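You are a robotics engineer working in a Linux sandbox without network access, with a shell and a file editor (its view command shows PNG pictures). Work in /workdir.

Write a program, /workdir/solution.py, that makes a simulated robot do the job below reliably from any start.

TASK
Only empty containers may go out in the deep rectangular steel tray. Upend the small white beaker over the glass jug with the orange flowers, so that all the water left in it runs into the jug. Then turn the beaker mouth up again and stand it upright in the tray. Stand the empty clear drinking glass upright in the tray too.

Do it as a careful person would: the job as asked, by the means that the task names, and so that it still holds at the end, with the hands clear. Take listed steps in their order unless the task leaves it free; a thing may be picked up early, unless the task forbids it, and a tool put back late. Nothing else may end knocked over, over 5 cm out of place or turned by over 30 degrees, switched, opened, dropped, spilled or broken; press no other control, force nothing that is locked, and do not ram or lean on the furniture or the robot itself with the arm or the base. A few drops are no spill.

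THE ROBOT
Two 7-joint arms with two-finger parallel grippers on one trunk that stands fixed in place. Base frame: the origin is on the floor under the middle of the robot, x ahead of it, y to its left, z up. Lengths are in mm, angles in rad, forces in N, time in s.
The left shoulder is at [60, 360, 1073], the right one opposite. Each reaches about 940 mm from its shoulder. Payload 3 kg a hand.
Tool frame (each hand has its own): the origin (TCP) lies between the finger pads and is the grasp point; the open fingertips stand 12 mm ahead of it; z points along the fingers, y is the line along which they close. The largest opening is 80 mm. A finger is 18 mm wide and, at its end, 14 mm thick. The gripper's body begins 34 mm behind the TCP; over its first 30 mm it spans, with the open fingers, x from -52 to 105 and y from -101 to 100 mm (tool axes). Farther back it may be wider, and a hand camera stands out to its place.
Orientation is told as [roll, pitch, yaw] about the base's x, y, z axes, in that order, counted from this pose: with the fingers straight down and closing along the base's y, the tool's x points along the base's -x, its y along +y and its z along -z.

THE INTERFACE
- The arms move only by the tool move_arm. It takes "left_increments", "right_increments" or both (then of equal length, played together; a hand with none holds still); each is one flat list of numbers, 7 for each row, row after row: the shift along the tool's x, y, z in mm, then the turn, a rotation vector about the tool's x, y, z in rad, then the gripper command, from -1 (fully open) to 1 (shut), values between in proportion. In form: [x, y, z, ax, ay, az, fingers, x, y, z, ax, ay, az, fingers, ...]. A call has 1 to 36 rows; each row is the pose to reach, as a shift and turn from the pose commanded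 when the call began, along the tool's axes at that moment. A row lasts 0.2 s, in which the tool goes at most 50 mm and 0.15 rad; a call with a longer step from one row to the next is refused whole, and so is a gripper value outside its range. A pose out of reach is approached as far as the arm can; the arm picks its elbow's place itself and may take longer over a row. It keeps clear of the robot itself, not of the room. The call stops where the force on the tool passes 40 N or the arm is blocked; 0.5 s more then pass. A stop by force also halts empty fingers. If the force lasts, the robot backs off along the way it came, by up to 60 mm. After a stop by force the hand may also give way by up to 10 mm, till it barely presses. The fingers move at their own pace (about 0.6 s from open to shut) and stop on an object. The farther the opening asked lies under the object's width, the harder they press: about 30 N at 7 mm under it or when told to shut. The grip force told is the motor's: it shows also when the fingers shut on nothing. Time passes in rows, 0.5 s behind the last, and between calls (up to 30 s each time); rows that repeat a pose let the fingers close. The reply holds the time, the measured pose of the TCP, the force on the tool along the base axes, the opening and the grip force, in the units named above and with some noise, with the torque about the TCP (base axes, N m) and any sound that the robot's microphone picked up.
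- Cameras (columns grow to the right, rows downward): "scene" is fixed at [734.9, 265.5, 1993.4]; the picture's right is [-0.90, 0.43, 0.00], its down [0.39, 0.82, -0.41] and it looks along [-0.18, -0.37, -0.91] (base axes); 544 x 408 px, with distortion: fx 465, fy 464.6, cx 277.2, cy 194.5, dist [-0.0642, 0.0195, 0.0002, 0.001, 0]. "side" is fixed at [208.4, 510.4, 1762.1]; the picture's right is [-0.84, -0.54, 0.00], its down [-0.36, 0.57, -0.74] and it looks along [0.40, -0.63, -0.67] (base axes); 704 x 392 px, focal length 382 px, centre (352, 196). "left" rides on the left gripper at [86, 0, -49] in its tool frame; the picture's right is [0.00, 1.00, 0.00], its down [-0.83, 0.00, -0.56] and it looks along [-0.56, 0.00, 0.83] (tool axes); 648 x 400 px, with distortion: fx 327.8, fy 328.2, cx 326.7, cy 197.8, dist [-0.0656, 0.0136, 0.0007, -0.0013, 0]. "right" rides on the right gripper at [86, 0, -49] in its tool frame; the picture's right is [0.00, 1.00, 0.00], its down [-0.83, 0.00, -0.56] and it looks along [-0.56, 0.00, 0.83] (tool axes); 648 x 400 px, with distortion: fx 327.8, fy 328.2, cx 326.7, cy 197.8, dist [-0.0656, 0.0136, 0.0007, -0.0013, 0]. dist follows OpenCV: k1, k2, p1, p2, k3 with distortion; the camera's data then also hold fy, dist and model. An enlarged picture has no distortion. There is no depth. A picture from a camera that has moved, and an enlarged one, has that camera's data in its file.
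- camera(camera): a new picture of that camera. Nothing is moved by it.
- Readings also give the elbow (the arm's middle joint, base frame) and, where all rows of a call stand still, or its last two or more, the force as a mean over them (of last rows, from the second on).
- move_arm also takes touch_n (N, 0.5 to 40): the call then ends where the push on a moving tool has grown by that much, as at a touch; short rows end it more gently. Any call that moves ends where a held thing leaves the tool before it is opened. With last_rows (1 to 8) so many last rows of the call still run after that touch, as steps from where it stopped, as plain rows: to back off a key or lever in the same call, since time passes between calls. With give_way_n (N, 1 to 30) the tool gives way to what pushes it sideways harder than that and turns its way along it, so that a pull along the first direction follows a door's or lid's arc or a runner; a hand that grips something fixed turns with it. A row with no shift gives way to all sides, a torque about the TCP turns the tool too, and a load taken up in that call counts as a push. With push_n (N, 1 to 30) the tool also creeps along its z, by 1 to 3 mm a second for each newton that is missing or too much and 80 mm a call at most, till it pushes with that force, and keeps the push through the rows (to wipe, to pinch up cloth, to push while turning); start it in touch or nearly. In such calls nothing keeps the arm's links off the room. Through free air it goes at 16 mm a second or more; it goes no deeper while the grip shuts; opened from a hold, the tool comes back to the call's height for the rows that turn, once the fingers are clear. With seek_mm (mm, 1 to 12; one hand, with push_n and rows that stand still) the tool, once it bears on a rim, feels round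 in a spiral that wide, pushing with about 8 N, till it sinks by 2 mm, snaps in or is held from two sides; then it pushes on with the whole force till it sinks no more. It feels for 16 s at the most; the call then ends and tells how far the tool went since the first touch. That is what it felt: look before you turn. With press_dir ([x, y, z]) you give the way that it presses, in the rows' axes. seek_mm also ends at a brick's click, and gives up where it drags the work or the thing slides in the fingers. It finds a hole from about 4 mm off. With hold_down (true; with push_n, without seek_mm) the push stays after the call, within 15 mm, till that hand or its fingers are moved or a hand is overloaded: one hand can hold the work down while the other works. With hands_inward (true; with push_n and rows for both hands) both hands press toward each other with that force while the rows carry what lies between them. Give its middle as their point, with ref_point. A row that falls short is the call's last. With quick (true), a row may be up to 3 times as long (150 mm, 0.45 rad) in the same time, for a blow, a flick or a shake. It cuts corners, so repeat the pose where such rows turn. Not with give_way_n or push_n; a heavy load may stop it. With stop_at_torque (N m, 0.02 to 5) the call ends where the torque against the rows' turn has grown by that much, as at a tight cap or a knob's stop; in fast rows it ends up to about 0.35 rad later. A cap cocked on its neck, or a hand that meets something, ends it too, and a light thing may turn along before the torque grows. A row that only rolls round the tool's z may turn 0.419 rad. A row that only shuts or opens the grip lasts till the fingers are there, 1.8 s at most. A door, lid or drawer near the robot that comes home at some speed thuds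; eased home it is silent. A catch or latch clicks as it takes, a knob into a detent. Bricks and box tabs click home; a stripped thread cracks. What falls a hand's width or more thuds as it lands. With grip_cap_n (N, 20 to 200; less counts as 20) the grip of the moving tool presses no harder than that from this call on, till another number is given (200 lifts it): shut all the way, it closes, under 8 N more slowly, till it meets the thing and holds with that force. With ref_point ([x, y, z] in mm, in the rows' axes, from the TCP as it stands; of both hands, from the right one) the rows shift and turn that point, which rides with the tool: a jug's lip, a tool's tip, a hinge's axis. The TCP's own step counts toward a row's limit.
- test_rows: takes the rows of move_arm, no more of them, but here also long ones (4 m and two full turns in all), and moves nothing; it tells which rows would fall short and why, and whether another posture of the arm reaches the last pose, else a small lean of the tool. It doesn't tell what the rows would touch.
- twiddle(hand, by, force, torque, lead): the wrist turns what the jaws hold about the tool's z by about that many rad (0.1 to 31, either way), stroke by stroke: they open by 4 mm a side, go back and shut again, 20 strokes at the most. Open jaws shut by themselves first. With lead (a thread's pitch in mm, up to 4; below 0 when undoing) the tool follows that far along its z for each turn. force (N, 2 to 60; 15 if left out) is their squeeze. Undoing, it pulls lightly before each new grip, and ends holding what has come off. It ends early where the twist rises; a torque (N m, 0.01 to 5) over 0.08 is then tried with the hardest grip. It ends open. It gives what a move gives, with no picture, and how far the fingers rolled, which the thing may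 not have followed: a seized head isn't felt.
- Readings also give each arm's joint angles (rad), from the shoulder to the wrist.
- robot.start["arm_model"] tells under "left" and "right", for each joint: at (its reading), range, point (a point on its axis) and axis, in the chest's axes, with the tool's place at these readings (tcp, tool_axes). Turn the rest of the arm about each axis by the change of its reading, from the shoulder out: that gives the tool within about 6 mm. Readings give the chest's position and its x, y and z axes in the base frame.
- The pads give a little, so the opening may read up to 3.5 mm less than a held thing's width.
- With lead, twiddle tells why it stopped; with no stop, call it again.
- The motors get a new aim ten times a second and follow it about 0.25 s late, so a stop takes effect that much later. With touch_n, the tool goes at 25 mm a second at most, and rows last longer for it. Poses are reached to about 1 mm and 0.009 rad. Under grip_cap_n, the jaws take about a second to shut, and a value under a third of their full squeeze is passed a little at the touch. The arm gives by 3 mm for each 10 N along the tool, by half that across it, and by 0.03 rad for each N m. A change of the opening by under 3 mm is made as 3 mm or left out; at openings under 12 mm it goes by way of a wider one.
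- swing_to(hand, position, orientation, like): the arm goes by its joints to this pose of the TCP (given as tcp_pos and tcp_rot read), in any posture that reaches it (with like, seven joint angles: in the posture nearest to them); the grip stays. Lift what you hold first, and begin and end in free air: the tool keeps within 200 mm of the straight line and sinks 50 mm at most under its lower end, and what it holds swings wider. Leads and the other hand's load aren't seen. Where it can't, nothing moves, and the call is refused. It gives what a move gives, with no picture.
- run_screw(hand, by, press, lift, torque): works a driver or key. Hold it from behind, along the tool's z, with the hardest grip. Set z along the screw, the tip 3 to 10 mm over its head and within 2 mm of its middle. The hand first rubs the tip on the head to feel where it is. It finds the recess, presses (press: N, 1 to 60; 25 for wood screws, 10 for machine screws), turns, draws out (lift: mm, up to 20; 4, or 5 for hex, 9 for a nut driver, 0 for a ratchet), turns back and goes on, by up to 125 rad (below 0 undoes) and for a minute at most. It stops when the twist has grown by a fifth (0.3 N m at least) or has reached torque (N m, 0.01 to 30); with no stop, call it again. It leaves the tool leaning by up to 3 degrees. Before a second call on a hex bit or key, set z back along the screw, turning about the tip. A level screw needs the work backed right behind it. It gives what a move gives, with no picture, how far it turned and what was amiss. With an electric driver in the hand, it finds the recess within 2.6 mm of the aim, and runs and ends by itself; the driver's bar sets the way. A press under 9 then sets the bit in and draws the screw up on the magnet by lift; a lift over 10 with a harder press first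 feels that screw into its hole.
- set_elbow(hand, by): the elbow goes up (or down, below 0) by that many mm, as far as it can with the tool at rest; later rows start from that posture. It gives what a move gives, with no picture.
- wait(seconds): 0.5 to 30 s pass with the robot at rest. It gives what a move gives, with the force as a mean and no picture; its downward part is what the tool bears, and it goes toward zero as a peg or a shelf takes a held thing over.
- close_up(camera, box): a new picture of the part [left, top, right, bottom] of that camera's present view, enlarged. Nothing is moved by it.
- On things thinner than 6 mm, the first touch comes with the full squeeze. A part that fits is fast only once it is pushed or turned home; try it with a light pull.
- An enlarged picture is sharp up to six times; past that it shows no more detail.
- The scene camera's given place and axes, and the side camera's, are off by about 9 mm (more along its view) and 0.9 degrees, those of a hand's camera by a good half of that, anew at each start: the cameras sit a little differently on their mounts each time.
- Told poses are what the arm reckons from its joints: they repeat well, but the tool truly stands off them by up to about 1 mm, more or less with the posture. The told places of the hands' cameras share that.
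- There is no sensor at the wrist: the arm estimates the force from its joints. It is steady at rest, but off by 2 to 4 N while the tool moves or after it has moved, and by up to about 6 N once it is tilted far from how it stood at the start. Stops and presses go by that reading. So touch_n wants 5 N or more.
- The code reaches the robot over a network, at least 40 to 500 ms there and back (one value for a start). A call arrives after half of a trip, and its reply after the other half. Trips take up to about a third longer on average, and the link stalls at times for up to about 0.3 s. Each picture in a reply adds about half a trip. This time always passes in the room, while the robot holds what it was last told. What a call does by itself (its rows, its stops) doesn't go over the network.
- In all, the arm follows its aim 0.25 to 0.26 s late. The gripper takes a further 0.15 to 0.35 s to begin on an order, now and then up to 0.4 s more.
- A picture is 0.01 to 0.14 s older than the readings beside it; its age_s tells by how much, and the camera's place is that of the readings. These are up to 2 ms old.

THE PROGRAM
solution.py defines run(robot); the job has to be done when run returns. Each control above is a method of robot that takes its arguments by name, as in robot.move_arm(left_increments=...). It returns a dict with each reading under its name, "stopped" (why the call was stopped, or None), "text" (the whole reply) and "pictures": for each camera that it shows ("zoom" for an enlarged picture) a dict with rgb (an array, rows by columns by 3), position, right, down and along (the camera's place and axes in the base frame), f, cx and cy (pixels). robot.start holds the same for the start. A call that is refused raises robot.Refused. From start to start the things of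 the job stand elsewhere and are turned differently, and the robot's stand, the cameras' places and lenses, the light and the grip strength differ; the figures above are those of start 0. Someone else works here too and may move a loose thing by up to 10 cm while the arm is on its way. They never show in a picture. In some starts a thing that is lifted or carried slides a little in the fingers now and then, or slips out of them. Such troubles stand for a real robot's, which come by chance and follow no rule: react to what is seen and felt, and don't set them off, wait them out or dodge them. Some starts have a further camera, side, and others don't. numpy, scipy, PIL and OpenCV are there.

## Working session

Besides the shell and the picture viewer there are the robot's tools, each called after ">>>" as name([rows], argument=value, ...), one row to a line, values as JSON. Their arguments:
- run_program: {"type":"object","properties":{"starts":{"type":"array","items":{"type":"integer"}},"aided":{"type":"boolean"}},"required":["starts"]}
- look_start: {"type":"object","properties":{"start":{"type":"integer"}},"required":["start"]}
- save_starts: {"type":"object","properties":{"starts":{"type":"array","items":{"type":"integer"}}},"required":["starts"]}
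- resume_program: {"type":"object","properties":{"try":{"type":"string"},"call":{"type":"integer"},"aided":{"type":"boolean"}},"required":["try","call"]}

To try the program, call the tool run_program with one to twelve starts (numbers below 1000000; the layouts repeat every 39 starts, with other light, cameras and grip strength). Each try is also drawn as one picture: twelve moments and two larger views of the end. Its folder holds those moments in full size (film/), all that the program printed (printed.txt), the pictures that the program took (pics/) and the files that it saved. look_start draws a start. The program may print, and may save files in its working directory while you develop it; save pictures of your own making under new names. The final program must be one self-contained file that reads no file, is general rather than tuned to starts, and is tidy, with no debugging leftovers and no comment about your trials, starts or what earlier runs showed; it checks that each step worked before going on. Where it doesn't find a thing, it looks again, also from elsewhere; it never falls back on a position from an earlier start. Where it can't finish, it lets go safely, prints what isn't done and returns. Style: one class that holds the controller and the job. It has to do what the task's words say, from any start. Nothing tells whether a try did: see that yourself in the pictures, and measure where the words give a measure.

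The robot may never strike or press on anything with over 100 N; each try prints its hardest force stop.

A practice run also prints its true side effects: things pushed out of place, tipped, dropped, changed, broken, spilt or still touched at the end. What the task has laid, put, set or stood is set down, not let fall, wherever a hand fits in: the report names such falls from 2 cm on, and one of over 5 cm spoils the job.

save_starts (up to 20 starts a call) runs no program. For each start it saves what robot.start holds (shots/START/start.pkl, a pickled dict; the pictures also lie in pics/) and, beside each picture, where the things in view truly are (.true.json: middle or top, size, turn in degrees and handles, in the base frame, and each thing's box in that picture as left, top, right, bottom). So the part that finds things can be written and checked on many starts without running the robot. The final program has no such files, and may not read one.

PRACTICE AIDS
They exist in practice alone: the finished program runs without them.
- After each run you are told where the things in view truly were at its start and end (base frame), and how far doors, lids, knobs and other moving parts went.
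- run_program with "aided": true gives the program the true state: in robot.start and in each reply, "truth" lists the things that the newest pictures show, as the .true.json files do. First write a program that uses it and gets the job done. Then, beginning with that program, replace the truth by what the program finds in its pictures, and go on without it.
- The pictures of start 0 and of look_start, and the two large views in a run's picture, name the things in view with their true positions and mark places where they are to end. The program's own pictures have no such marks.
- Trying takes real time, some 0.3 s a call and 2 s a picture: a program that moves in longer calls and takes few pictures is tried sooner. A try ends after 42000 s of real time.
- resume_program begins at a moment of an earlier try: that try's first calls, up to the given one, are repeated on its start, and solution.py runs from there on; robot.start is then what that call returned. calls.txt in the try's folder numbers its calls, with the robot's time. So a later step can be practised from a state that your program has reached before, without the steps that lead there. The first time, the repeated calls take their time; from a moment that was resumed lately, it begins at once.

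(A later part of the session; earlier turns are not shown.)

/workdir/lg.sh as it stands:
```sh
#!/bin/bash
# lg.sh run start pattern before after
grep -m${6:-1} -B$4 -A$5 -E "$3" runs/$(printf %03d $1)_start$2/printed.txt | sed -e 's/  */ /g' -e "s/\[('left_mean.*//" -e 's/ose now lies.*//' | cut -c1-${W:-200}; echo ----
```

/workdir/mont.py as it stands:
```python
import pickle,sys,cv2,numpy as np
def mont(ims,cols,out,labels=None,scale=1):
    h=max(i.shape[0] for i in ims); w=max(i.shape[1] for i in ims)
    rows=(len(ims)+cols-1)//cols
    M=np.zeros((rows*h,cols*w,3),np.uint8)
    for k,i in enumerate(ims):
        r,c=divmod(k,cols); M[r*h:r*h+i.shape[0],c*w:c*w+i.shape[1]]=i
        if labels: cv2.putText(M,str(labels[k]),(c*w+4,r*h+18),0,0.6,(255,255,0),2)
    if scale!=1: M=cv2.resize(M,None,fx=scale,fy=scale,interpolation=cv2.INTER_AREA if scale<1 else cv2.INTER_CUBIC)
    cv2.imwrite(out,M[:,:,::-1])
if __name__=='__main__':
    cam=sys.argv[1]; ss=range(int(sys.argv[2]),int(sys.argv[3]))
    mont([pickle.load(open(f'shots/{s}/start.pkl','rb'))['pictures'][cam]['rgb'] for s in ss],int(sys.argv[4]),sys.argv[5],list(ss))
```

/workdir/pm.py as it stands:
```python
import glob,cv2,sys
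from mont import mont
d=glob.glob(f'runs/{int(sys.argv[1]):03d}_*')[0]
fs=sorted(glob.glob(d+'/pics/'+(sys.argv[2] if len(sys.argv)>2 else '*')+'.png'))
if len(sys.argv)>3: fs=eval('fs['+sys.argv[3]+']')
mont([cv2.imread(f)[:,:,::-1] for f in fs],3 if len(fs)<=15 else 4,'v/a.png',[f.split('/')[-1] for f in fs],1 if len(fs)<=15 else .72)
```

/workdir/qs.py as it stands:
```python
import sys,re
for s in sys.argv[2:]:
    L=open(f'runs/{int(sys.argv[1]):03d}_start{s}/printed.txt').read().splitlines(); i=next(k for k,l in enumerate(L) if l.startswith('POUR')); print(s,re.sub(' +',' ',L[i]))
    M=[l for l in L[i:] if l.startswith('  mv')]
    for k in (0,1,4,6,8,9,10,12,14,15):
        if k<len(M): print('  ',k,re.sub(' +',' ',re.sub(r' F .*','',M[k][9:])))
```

View /workdir/v/a.png

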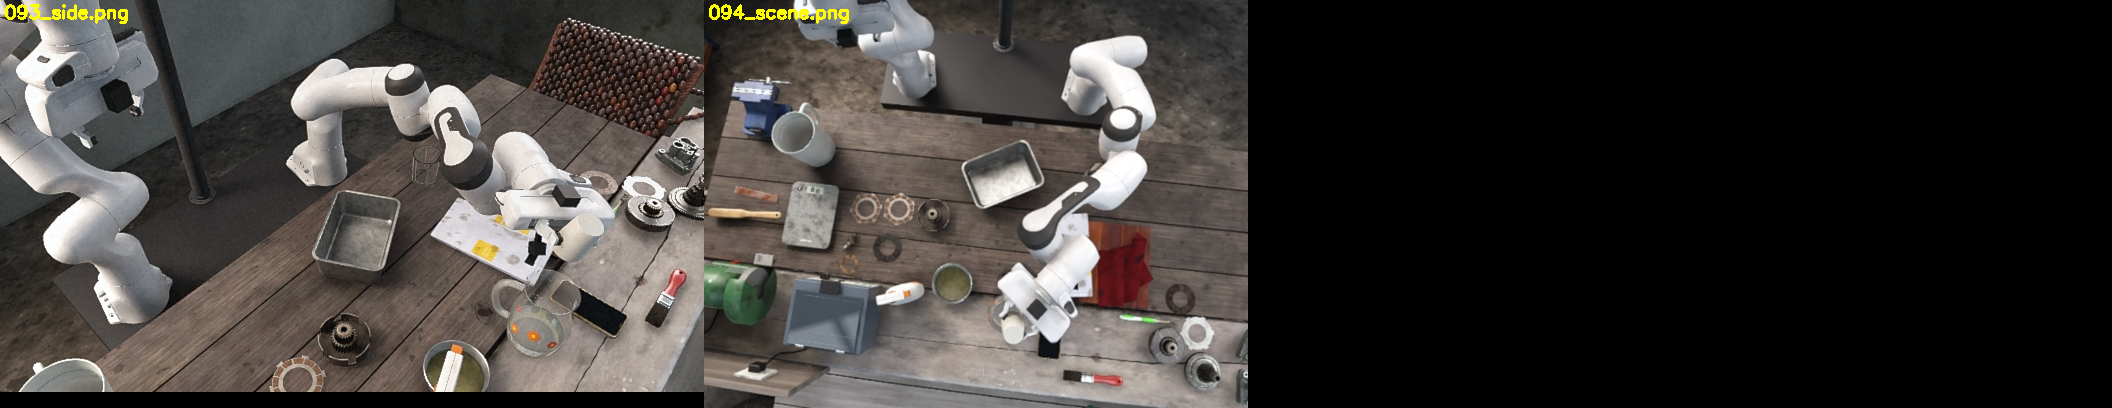

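```bash
cd /workdir && python3 qs.py 10 10 14 19 20 28; grep "  mv" runs/010_start22/printed.txt | sed -n '32,38p' | sed -e 's/  */ /g' -e 's/ F .*//'; cat runs/011_start10/printed.txt | cut -c1-200 | head -30
```

```text
10 POUR ('right', array([ 537.16, -103.51, 991.99, 0.95, 0.25, 3.14]), (0.3, 6))
   0  [ 503.17 -150.68 1250. 0.95 0.25 2.36] e0.8 q [ 0.32 -0.6 0.03 2.52 1.67 0.59 0.52]
   1 r [ 503.17 -150.68 1086.99 0.95 0.25 3.14] e0.8 q [ 0.37 -0.37 -0.05 2.67 2.11 0.71 0.7 ]
   4 r [ 535.72 -102.63 991.99 0.95 0.25 3.14] e1.3 q [ 0.39 -0.01 -0.02 2.55 2.35 0.85 0.43]
   6 r [ 898.01 -55.09 1230. 0.68 0.25 3.14] e1.6 q [ 0.42 0.76 -0.1 0.98 1.36 0.34 1.78]
   8 r [ 920.62 -44.18 1230. 0.68 0.23 1.18] e0.2 q [0.36 0.93 0. 0.73 1.11 0.34 0.02]
   9 r [ 903.78 -23.34 1230. 0.68 -0.1 0. ] e0.5 q [ 0.19 0.93 0.49 0.74 1.89 0.22 -2.27]
   10 r [ 535.72 -102.63 1230. 0.95 0.25 3.14] e0.6 q [ 0.42 -0.41 0.04 2.4 1.83 0.5 1.16]
   12 r [ 535.72 -102.63 983.99 0.95 0.25 3.14] e0.6 q [0.35 0.01 0.02 2.55 2.37 0.85 0.41]
   14 r [ 501.73 -149.79 1086.99 0.95 0.25 3.14] e1.3 q [ 0.33 -0.38 -0.01 2.68 2.11 0.72 0.72]
   15 r [ 300. -330. 1430. 0.2 1.57 0. ] e0.4 q [ 0.13 -0.68 -0. 1.72 -0.01 2.1 -0.07]
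14 POUR ('right', array([ 342.78, -155.04, 991.99, -0.33, 0.25, -3.14]), (-0.75, 0))
   0 r [ 287.82 -136.1 1250. -0.33 0.25 -2.36] e0.8 q [ 0.83 -0.98 0.42 2.72 -1.01 1.29 -0.65]
   1 r [ 287.82 -136.1 1086.99 -0.33 0.25 -3.14] e0.7 q [ 0.89 -0.74 0.5 2.94 -1.09 1.24 -0.96]
   4 r [ 340.87 -154.27 991.99 -0.33 0.25 -3.14] e1.3 q [ 0.65 -0.41 0.52 2.95 -1.41 1.14 -0.6 ]
   6 r [ 829.32 0.79 1230. -0.34 0.25 -3.14] e2.0 q [ 0.47 0.65 0.14 1.11 -1.48 0.92 -1.53]
   8 r [ 848.2 11.33 1230. -0.33 0.23 -1.18] e1.0 q [ 0.52 0.77 0.07 0.93 -1.42 0.89 0.37]
   9 r [ 839.46 -14. 1230. -0.33 -0.1 -0. ] e0.7 q [ 0.63 0.66 -0.13 1.19 -1.85 0.92 2.01]
   10 r [ 340.87 -154.27 1230. -0.33 0.25 -3.14] e1.5 q [ 0.8 -0.94 0.28 2.77 -1.18 1.18 -1.37]
   12 r [ 340.87 -154.27 983.99 -0.33 0.25 -3.14] e0.3 q [ 0.64 -0.38 0.53 2.95 -1.43 1.14 -0.56]
   14 r [ 285.91 -135.33 1086.99 -0.33 0.25 -3.14] e0.6 q [ 0.9 -0.73 0.5 2.93 -1.07 1.26 -0.97]
   15 r [ 300. -330. 1430. 0.2 1.57 0. ] e1.0 q [ 0.48 -0.7 -0.15 1.71 -0.11 2.12 0.12]
19 POUR ('left', array([ 609.49, -256.93, 991.99, -1.09, 0.25, -3.14]), (-0.3, 12))
   0 l [ 582.82 -205.27 1250. -1.09 0.25 -2.36] e1.0 q [ 0.18 0.4 0.88 1.57 1.51 -0.01 0.52]
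   1 l [ 582.82 -205.27 1086.99 -1.09 0.25 -3.14] e1.1 q [0.19 0.58 0.78 1.58 2.48 0.17 0.21]
   4 l [ 608.7 -255.01 991.99 -1.09 0.25 -3.14] e0.5 q [0.39 0.84 0.61 1.35 2.5 0.21 0.12]
   6 l [ 903.4 73.46 1230. -0.66 0.25 -3.14] e1.4 q [ 0.42 0.75 -0.13 0.99 1.4 0.35 1.76]
   8 l [ 926.01 63.81 1230. -0.66 0.23 -1.18] e1.4 q [ 0.35 0.92 -0.02 0.75 1.16 0.35 -0.02]
   9 l [ 909.64 42.6 1230. -0.66 -0.1 -0. ] e0.7 q [ 0.2 0.91 0.39 0.76 1.97 0.25 -2.26]
   10 l [ 608.7 -255.01 1230. -1.09 0.25 -3.14] e3.2 q [0.76 0.48 0.2 1.35 1.58 0.13 1.44]
   12 l [ 608.6 -255.5 992.4 -1.09 0.25 -3.14] e0.0 q [0.78 0.72 0.09 1.42 2.48 0.37 0.51]
   14 l [ 581.94 -203.84 1086.99 -1.09 0.25 -3.14] e1.4 q [0.71 0.42 0.14 1.68 2.39 0.35 0.61]
   15 l [ 300. 330. 1430. -0.2 1.57 -0. ] e1.3 q [ 0.71 -0.72 -0.24 1.7 -0.18 2.14 0.23]
20 POUR ('right', array([ 366. , -322.24, 991.99, 1.28, 0.25, 3.14]), (0.4, 0))
   0 r [ 349.56 -378. 1250. 1.28 0.25 2.36] e0.5 q [ 0.39 -1.25 -0.79 2.69 0.56 1.23 0.89]
   1 r [ 349.56 -378. 1086.99 1.28 0.25 3.14] e0.3 q [ 0.24 -0.98 -0.98 2.9 0.59 1.19 1.18]
   4 r [ 365.18 -322.51 991.99 1.28 0.25 3.14] e0.6 q [ 0.56 -0.84 -1.19 3. 0.72 0.88 0.9 ]
   6 r [ 836.13 -19.74 1230. 0.84 0.25 3.14] e1.8 q [ 0.91 0.68 -0.8 1.27 1.89 0.69 1.57]
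   8 r [ 857.99 -9.46 1230. 0.84 0.23 1.18] e0.5 q [ 0.93 0.85 -0.97 1.14 2.01 0.75 -0.29]
   9 r [ 838. 8.38 1230. 0.84 -0.1 0. ] e1.1 q [ 1.07 0.85 -1.05 1.31 2.61 0.84 -1.92]
   10 r [ 365.18 -322.51 1230. 1.28 0.25 3.14] e2.1 q [ 0.36 -1.17 -0.65 2.79 0.75 1.11 1.57]
   12 r [ 365.7 -321.9 992.1 1.28 0.25 3.14] e0.0 q [ 0.58 -0.85 -1.21 3. 0.7 0.87 0.91]
   14 r [ 349.27 -377.66 1086.99 1.28 0.25 3.14] e0.8 q [ 0.24 -0.99 -0.99 2.9 0.58 1.19 1.19]
   15 r [ 300. -330. 1430. 0.2 1.57 0. ] e0.9 q [ 0.58 -0.71 -0.18 1.71 -0.14 2.12 0.16]
28 POUR ('left', array([555.64, 519.15, 991.99, -0.75, 0.25, -3.14]), (-0.4, 0))
   0 l [ 512.94 558.59 1250. -0.75 0.25 -2.36] e0.4 q [ 0.36 -0.6 -0.93 2.3 0.96 1.03 0.58]
   1 l [ 512.94 558.59 1086.99 -0.75 0.25 -3.14] e1.0 q [ 0.5 -0.34 -1.22 2.44 1.22 1.09 0.9 ]
   4 l [554.66 518.75 991.99 -0.75 0.25 -3.14] e0.7 q [ 1.24 -0.38 -1.83 2.42 1.37 0.94 0.67]
   6 l [ 853.65 149.22 1230. -0.69 0.25 -3.14] e3.2 q [ 0.76 0.53 -0.7 1.42 1.86 0.64 1.46]
   8 l [ 877.26 142.71 1230. -0.69 0.23 -1.18] e0.4 q [ 0.81 0.7 -0.88 1.29 1.95 0.71 -0.4 ]
   9 l [ 860.22 122.03 1230. -0.69 -0.1 -0. ] e0.5 q [ 0.93 0.7 -0.97 1.45 2.56 0.85 -2.05]
   10 l [ 554.66 518.75 1230. -0.75 0.25 -3.14] e1.4 q [ 0.43 -0.5 -0.9 2.3 1.1 0.95 1.3 ]
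   12 l [555.6 517.7 992.5 -0.75 0.25 -3.14] e0.0 q [ 1.26 -0.37 -1.85 2.42 1.38 0.96 0.67]
   14 l [ 512.9 557.15 1086.99 -0.75 0.25 -3.14] e0.4 q [ 1.04 0.34 -1.92 2.42 1.58 1.67 0.83]
   15 l [ 300. 330. 1430. -0.2 1.57 -0. ] e0.4 q [ 1.68 0.99 -2.73 1.64 0.52 2.39 -1.04]
 mv 205 l [ 434.47 -307.67 1006.83 -1.33 0.25 -3.14] e1.1 q [0.98 0.52 0.07 1.72 2.52 0.47 0.46]
 mv 207 l [ 433.98 -307.55 1006.83 -1.33 0.25 -3.14] e0.6 q [0.98 0.52 0.07 1.72 2.53 0.48 0.45]
 mv 210 l [ 447.88 -364. 991.99 -1.33 0.25 -3.14] e0.9 q [1.02 0.71 0.08 1.44 2.48 0.38 0.52]
 mv 212 l [ 447.88 -364. 991.99 -1.33 0.25 -3.14] e0.6 q [1.02 0.71 0.08 1.44 2.48 0.38 0.52]
 mv 220 l [ 915.32 136.13 1230. -0.68 0.25 -3.14] e0.7 q [ 0.36 0.73 -0.2 1.02 1.48 0.49 1.69]
 mv 223 l [ 944.99 137.28 1230. -0.68 0.25 -2.75] e0.6 q [ 0.32 0.92 -0.23 0.73 1.38 0.54 1.48]
 mv 230 l [ 938.68 129.53 1230. -0.68 0.23 -1.18] e0.8 q [ 0.34 0.89 -0.21 0.79 1.42 0.51 -0.15]
  mv 2 l [ 300.    330.   1430.     -0.2     1.57   -0.  ] e0.7 q [ 0.48 -0.7  -0.15  1.72 -0.11  2.12  0.11] F [0.3, -0.9, 1.1] w 80.0   
  mv 4 r [ 300.   -330.   1430.      0.2     1.57    0.  ] e0.6 q [ 0.18 -0.68 -0.02  1.72 -0.01  2.1  -0.05] F [0.5, 0.9, 0.4] w 80.0   
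ELB 5.0 [300.2, -329.6, 1429.6] [0.176, -0.679, -0.021, 1.716, -0.016, 2.107, -0.051] [-72.2, -385.0, 1371.0] None
ELB 5.8 [300.2, -329.6, 1429.6] [0.176, -0.679, -0.021, 1.716, -0.016, 2.107, -0.051] [-72.2, -385.0, 1371.0] None
  mv 8 r [ 325.   -360.   1105.      0.      1.57    0.  ] e0.7 q [ 0.07 -0.98 -0.06  2.77 -0.05  1.34  0.05] F [-0.7, -0.5, 0.1] w 80.0   
True
  mv 10 r [ 325.   -360.    992.      0.      1.57    0.  ] e0.3 q [ 0.07 -0.88 -0.09  3.02 -0.08  1.    0.07] F [-0.5, -1.9, 1.9] w 80.0   
  mv 12 r [ 300.   -360.   1105.      0.      1.57    0.  ] e0.7 q [ 0.08 -1.09 -0.06  2.82 -0.06  1.41  0.06] F [0.8, -0.2, -1.5] w 80.0   
True
  mv 14 r [ 300.   -360.    992.      0.      1.57    0.  ] e1.4 q [ 0.65 -1.24 -0.73  3.03 -0.7   1.32  0.58] F [-0.8, 0.3, 0.9] w 80.0   
  mv 15 r [ 280.   -360.   1105.      0.      1.57    0.  ] e0.9 q [ 0.72 -1.34 -0.48  2.82 -0.48  1.63  0.57] F [-0.2, 0.1, -0.8] w 80.0   
True
  mv 18 r [ 280.   -360.    992.      0.      1.57    0.  ] e1.4 q [-0.91 -1.64  0.93  3.03  0.94  1.71 -0.82] F [-0.6, -0.7, 0.5] w 80.0   
  mv 22 r [ 300.   -330.   1430.      0.2     1.57    0.  ] e1.0 q [-1.09 -0.87  0.39  1.68  0.39  2.25 -0.76] F [-0.5, -0.9, -1.9] w 80.0   
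SW [ 0.12 -0.68  0.    1.72  0.    2.11 -0.07] 24.5 [300.2, -331.2, 1430.5] [0.12, -0.684, -0.003, 1.719, 0.005, 2.1, -0.075] [-75.0, -375.8, 1370.0] None
  mv 33 l [ 435.   -308.   1250.     -1.33    0.25   -2.36] e0.6 q [0.57 0.33 0.66 1.58 1.65 0.07 0.48] F [1.6, 1.0, 1.5] w 80.0   
ELB 34.2 [434.9, -307.7, 1250.5] [0.571, 0.33, 0.658, 1.58, 1.649, 0.075, 0.487] [171.0, 228.9, 1351.3] None
SW [1.11 0.27 0.   1.59 1.76 0.21 0.54] 36.0 [435.2, -307.3, 1250.7] [1.122, 0.271, -0.012, 1.595, 1.765, 0.216, 0.538] [132.0, 212.9, 1355.0] None
  mv 38 l [ 435.   -308.   1090.     -1.33    0.25   -3.14] e0.9 q [1.03 0.41 0.05 1.69 2.38 0.36 0.64] F [0.1, 0.0, 0.9] w 80.0   
  mv 43 l [ 903.     73.   1230.     -0.66    0.25   -3.14] e4.7 q [ 0.49  0.79 -0.28  0.95  1.46  0.41  1.8 ] F [0.3, -0.2, -0.1] w 80.0   
ELB 43.8 [906.1, 69.8, 1229.1] [0.49, 0.791, -0.274, 0.949, 1.461, 0.41, 1.798] [317.9, 248.1, 1238.9] None
  mv 48 l [ 926.     64.   1230.     -0.66    0.23   -1.18] e0.7 q [ 0.45  0.93 -0.26  0.74  1.38  0.4  -0.06] F [1.0, -1.1, 1.3] w 80.0   
ELB 49.0 [926.1, 65.0, 1229.6] [0.243, 0.915, 0.232, 0.78, 0.916, 0.272, 0.033] [345.8, 270.2, 1202.0] None
  mv 56 l [ 435.   -308.   1250.     -1.33    0.25   -2.36] e1.5 q [0.6  0.32 0.63 1.58 1.63 0.07 0.51] F [0.8, 0.4, 0.4] w 80.0   
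  mv 65 l [ 300.    330.   1430.     -0.2     1.57   -0.  ] e0.6 q [ 0.49 -0.7  -0.15  1.72 -0.11  2.12  0.12] F [-0.3, 0.3, 0.8] w 80.0   
SW [ 0.12 -0.68  0.    1.72  0.    2.11 -0.08] 66.4 [299.9, 330.2, 1429.1] [0.117, -0.682, 0.002, 1.721, 0.003, 2.105, -0.073] [-73.9, 376.1, 1369.8] None
  mv 74 l [ 513.    558.   1250.     -0.75    0.25   -2.36] e1.1 q [ 0.13 -0.46 -0.78  2.28  1.1   1.17  0.52] F [0.8, 0.9, 0.6] w 80.0   
ELB 75.1 [512.7, 557.5, 1250.7] [-0.353, -0.333, -0.393, 2.264, 1.251, 1.349, 0.449] [20.0, 379.2, 1397.2] None
SW [-0.81 -0.3   0.    2.26  1.34  1.47  0.42] 76.5 [512.9, 557.6, 1251.1] [-0.773, -0.302, -0.033, 2.255, 1.335, 1.463, 0.422] [46.9, 351.1, 1399.0] None
  mv 78 l [ 513.    558.   1090.     -0.75    0.25   -3.14] e0.6 q [-0.75 -0.1  -0.04  2.42  1.4   1.38  0.85] F [2.3, -0.8, 0.5] w 80.0   
```

```bash
cd /workdir && python3 - <<'E'
import glob,re
for d in sorted(glob.glob('runs/010_*')+glob.glob('runs/009_*')):
    L=open(d+'/printed.txt').read().splitlines(); o=[]; cur=[]
    for l in L:
        m=re.match(r'\s+gs (jug|tray) ([a-z,]+) \[(.*)\]',l)
        if m:
            if m[2].count(',')==1 or cur: cur.append(m[2][-3:-1]+(re.match(r'\(([\d.]+)',m[3])[1][1 if m[3][1]=='0' else 0:] if m[3] else '-'))
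        elif l.startswith('BEL') and cur: o.append(l[4]+':'+' '.join(cur)+'='+l.split()[3]); cur=[]
        else: cur=[]
    print(d[-8:],'side' if glob.glob(d+'/pics/000_side.png') else 'NOSIDE',*o,sep=' | ')
E
ls shots/*/pics/000_side.png | wc -l; ls shots | wc -l
```

```text
9_start0 | side | j:sc.49=0.49 | t:sc.5=0.49 | t:sc.22 si.38 ri.88=0.77
_start10 | side | j:sc.26 si.54=0.54 | t:sc.3 si.82=0.81 | t:sc.26 si.82=0.82
_start14 | side | j:sc.22 si.24 ri.37 le.61=0.43 | t:sc.21 si.56=0.55 | t:sc.54=0.51
_start19 | side | j:sc.22 si.56=0.56 | t:sc.53=0.53 | t:sc.49=0.46
_start20 | side | j:sc.27 si.79=0.76 | t:sc.54=0.47 | t:sc.29 si.94=0.93
_start22 | side | j:sc.43 si.64=0.55 | j:sc.45 si.46=0.45 | t:sc.57=0.56 | t:sc.46=0.45
_start23 | side | j:sc.27 si.34 ri.34 le.64=0.63 | t:sc.44=0.43
_start28 | side | j:sc.38 si.56=0.55 | t:sc.61=0.61 | t:sc.46=0.43
_start36 | side | j:sc.2 si.82=0.82
0_start4 | side
0_start5 | side | j:sc.34 si.42=0.41 | t:sc.22 si.8=0.79 | t:sc.25 si.75=0.74
0_start7 | side | j:sc.22 si.89=0.88 | t:sc.42 si1.02=0.99 | t:sc.34 si.89=0.88
0_start9 | side | j:sc.49=0.48 | t:sc.43=0.42 | t:sc.39 si1.03=1.01
40
40
```

```bash
cd /workdir && W=170 ./lg.sh 10 23 "not in the fingers" 6 22; ls runs/010_start23/pics | grep png | tail -32 | tr '\n' ' '; python3 pm.py 10 >/dev/null; python3 - <<'E'
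import cv2,glob
from mont import mont
fs=sorted(glob.glob('runs/010_start23/pics/*.png'))[-28:-12]
mont([cv2.imread(f)[:,:,::-1] for f in fs],4,'v/a.png',[f.split('/')[-1] for f in fs],.5)
E
```

```text
 gs beaker ri, [(0.77, 565, -97), (0.18, 559, -41), (0.13, 518, -44)]
BEL beaker sup 0.77 [565.85 -98.08] err [-1.15 1.92] yaw 0
 mv 208 r [ 565.85 -98.08 1037. 1.68 1.57 0. ] e1.3 q [ 0.42 0.1 0.05 2.04 0. 1. -1.2 ] F [-0.4, 1.1, 0.7] w 80.0 
 mv 210 r [565.85 -98.08 992. 1.68 1.57 0. ] e0.6 q [ 0.42 0.15 0.06 2.09 -0.01 0.9 -1.2 ] F [0.5, 0.6, 3.2] w 80.0 
 mv 212 r [565.85 -98.08 992. 1.68 1.57 0. ] e0.6 q [ 0.42 0.15 0.06 2.09 -0.01 0.9 -1.19] F [-0.3, 0.7, 2.8] w 55.4 
 mv 214 r [ 565.8 -98. 1087.8 1.68 1.57 0. ] e0.0 q [ 0.42 0.06 0.06 1.96 -0. 1.14 -1.2 ] F [-0.3, 0.0, 0.2] w 0.0 RAISED ng left the tool; the commanded pose is now the 
Trouble: the beaker is not in the fingers.
 mv 218 r [ 300. -330. 1430. 0.2 1.57 0. ] e0.8 q [ 0.09 -0.68 0.02 1.72 0.02 2.11 -0.09] F [-0.4, 1.2, 1.8] w 0.0 
 mv 219 r [ 300. -330. 1430. 0.2 1.57 0. ] e1.2 q [ 0.09 -0.68 0.02 1.72 0.02 2.11 -0.09] F [-0.5, 1.0, 2.4] w 79.8 
 gs tray ri,le,sc,si, [(2.95, 516, 101), (0.9, 466, 97), (0.85, 548, 67)]
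BEL tray sup 2.94 [516.04 101.06] err [-0.96 0.06] yaw -87
 gs beaker ri,le,sc,si, [(0.74, 468, 11), (0.66, 578, 13), (0.31, 463, -80)]
BEL beaker sup 0.74 [468.13 11.84] err [-33.87 123.84] yaw 0
 gs beaker ri,le,sc,si, [(0.68, 467, 12), (0.41, 578, 13), (0.26, 489, -74)]
BEL beaker sup 0.67 [467.81 12.11] err [-34.19 124.11] yaw 0
 gs tray ri,le,sc,si, [(2.95, 514, 101), (0.94, 466, 96), (0.76, 547, 135)]
BEL tray sup 2.93 [515.78 101.06] err [-1.22 0.06] yaw -87
 gs glass ri,le,sc,si, [(2.49, 618, 314), (0.21, 560, 257), (0.17, 694, 293)]
BEL glass sup 2.45 [618.71 315.16] err [-2.29 -0.84] yaw 0
TRANSFER ('glass', array([513.42, 145.01]), 944.0) ('left', array([ 615.75, 278.28, 1009. , -0.08, 1.57, 0. ]), array([ 491.24, 115.39, 1013. , -0.64, 1.57, 0. ]), np.flo
 mv 234 l [ 615.75 278.28 1135. -0.08 1.57 0. ] e1.7 q [ 0.21 -0. -0.06 1.9 -0. 1.24 0.07] F [3.3, 0.9, -3.5] w 39.9 
 mv 236 l [ 635.69 276.68 1080. -0.08 1.57 0. ] e1.3 q [ 0.2 0.1 -0.06 1.92 0.01 1.12 0.06] F [-0.7, -0.1, -1.4] w 39.9 
 gs glass le, [(0.66, 621, 312), (0.05, 605, 354), (0.04, 677, 361)]
BEL glass sup 0.60 [620.69 313.31] err [-0.31 -2.69] yaw 0
 mv 237 l [ 617.73 276.43 1054. -0.08 1.57 0. ] e0.7 q [ 0.21 0.07 -0.06 2.03 0. 1.05 0.07] F [0.3, -0.3, 1.4] w 39.9 
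 mv 240 l [ 617.73 276.43 1009. -0.08 1.57 0. ] e0.7 q [ 0.2 0.11 -0.06 2.09 0.01 0.94 0.06] F [-1.6, 0.0, 0.3] w 39.9 
 mv 242 l [ 617.73 276.43 1009. -0.08 1.57 0. ] e3.0 q [ 0.21 0.11 -0.06 2.09 -0.01 0.94 0.07] F [-1.9, 0.6, 3.8] w 5.0 
 mv 244 l [ 617.73 276.43 1135. -0.08 1.57 0. ] e2.8 q [ 0.2 0.01 -0.05 1.89 0.02 1.24 0.06] F [-0.4, 0.4, -5.3] w 4.8 
 mv 246 l [ 491.24 115.39 1135. -0.64 1.57 0. ] e1.9 q [ 0.38 -0.2 0.13 2.13 0.02 1.22 -0.15] F [0.2, -0.6, -4.7] w 4.8 
----
116_zoom.png 118_zoom.png 119_zoom.png 120_zoom.png 121_zoom.png 122_zoom.png 123_zoom.png 124_zoom.png 128_zoom.png 136_zoom.png 137_zoom.png 138_zoom.png 139_zoom.png 141_zoom.png 142_zoom.png 143_zoom.png 144_zoom.png 145_zoom.png 146_zoom.png 147_zoom.png 148_zoom.png 149_zoom.png 150_zoom.png 151_zoom.png 152_zoom.png 153_zoom.png 154_zoom.png 155_zoom.png 156_zoom.png 161_zoom.png 167_zoom.png 174_zoom.png 
```

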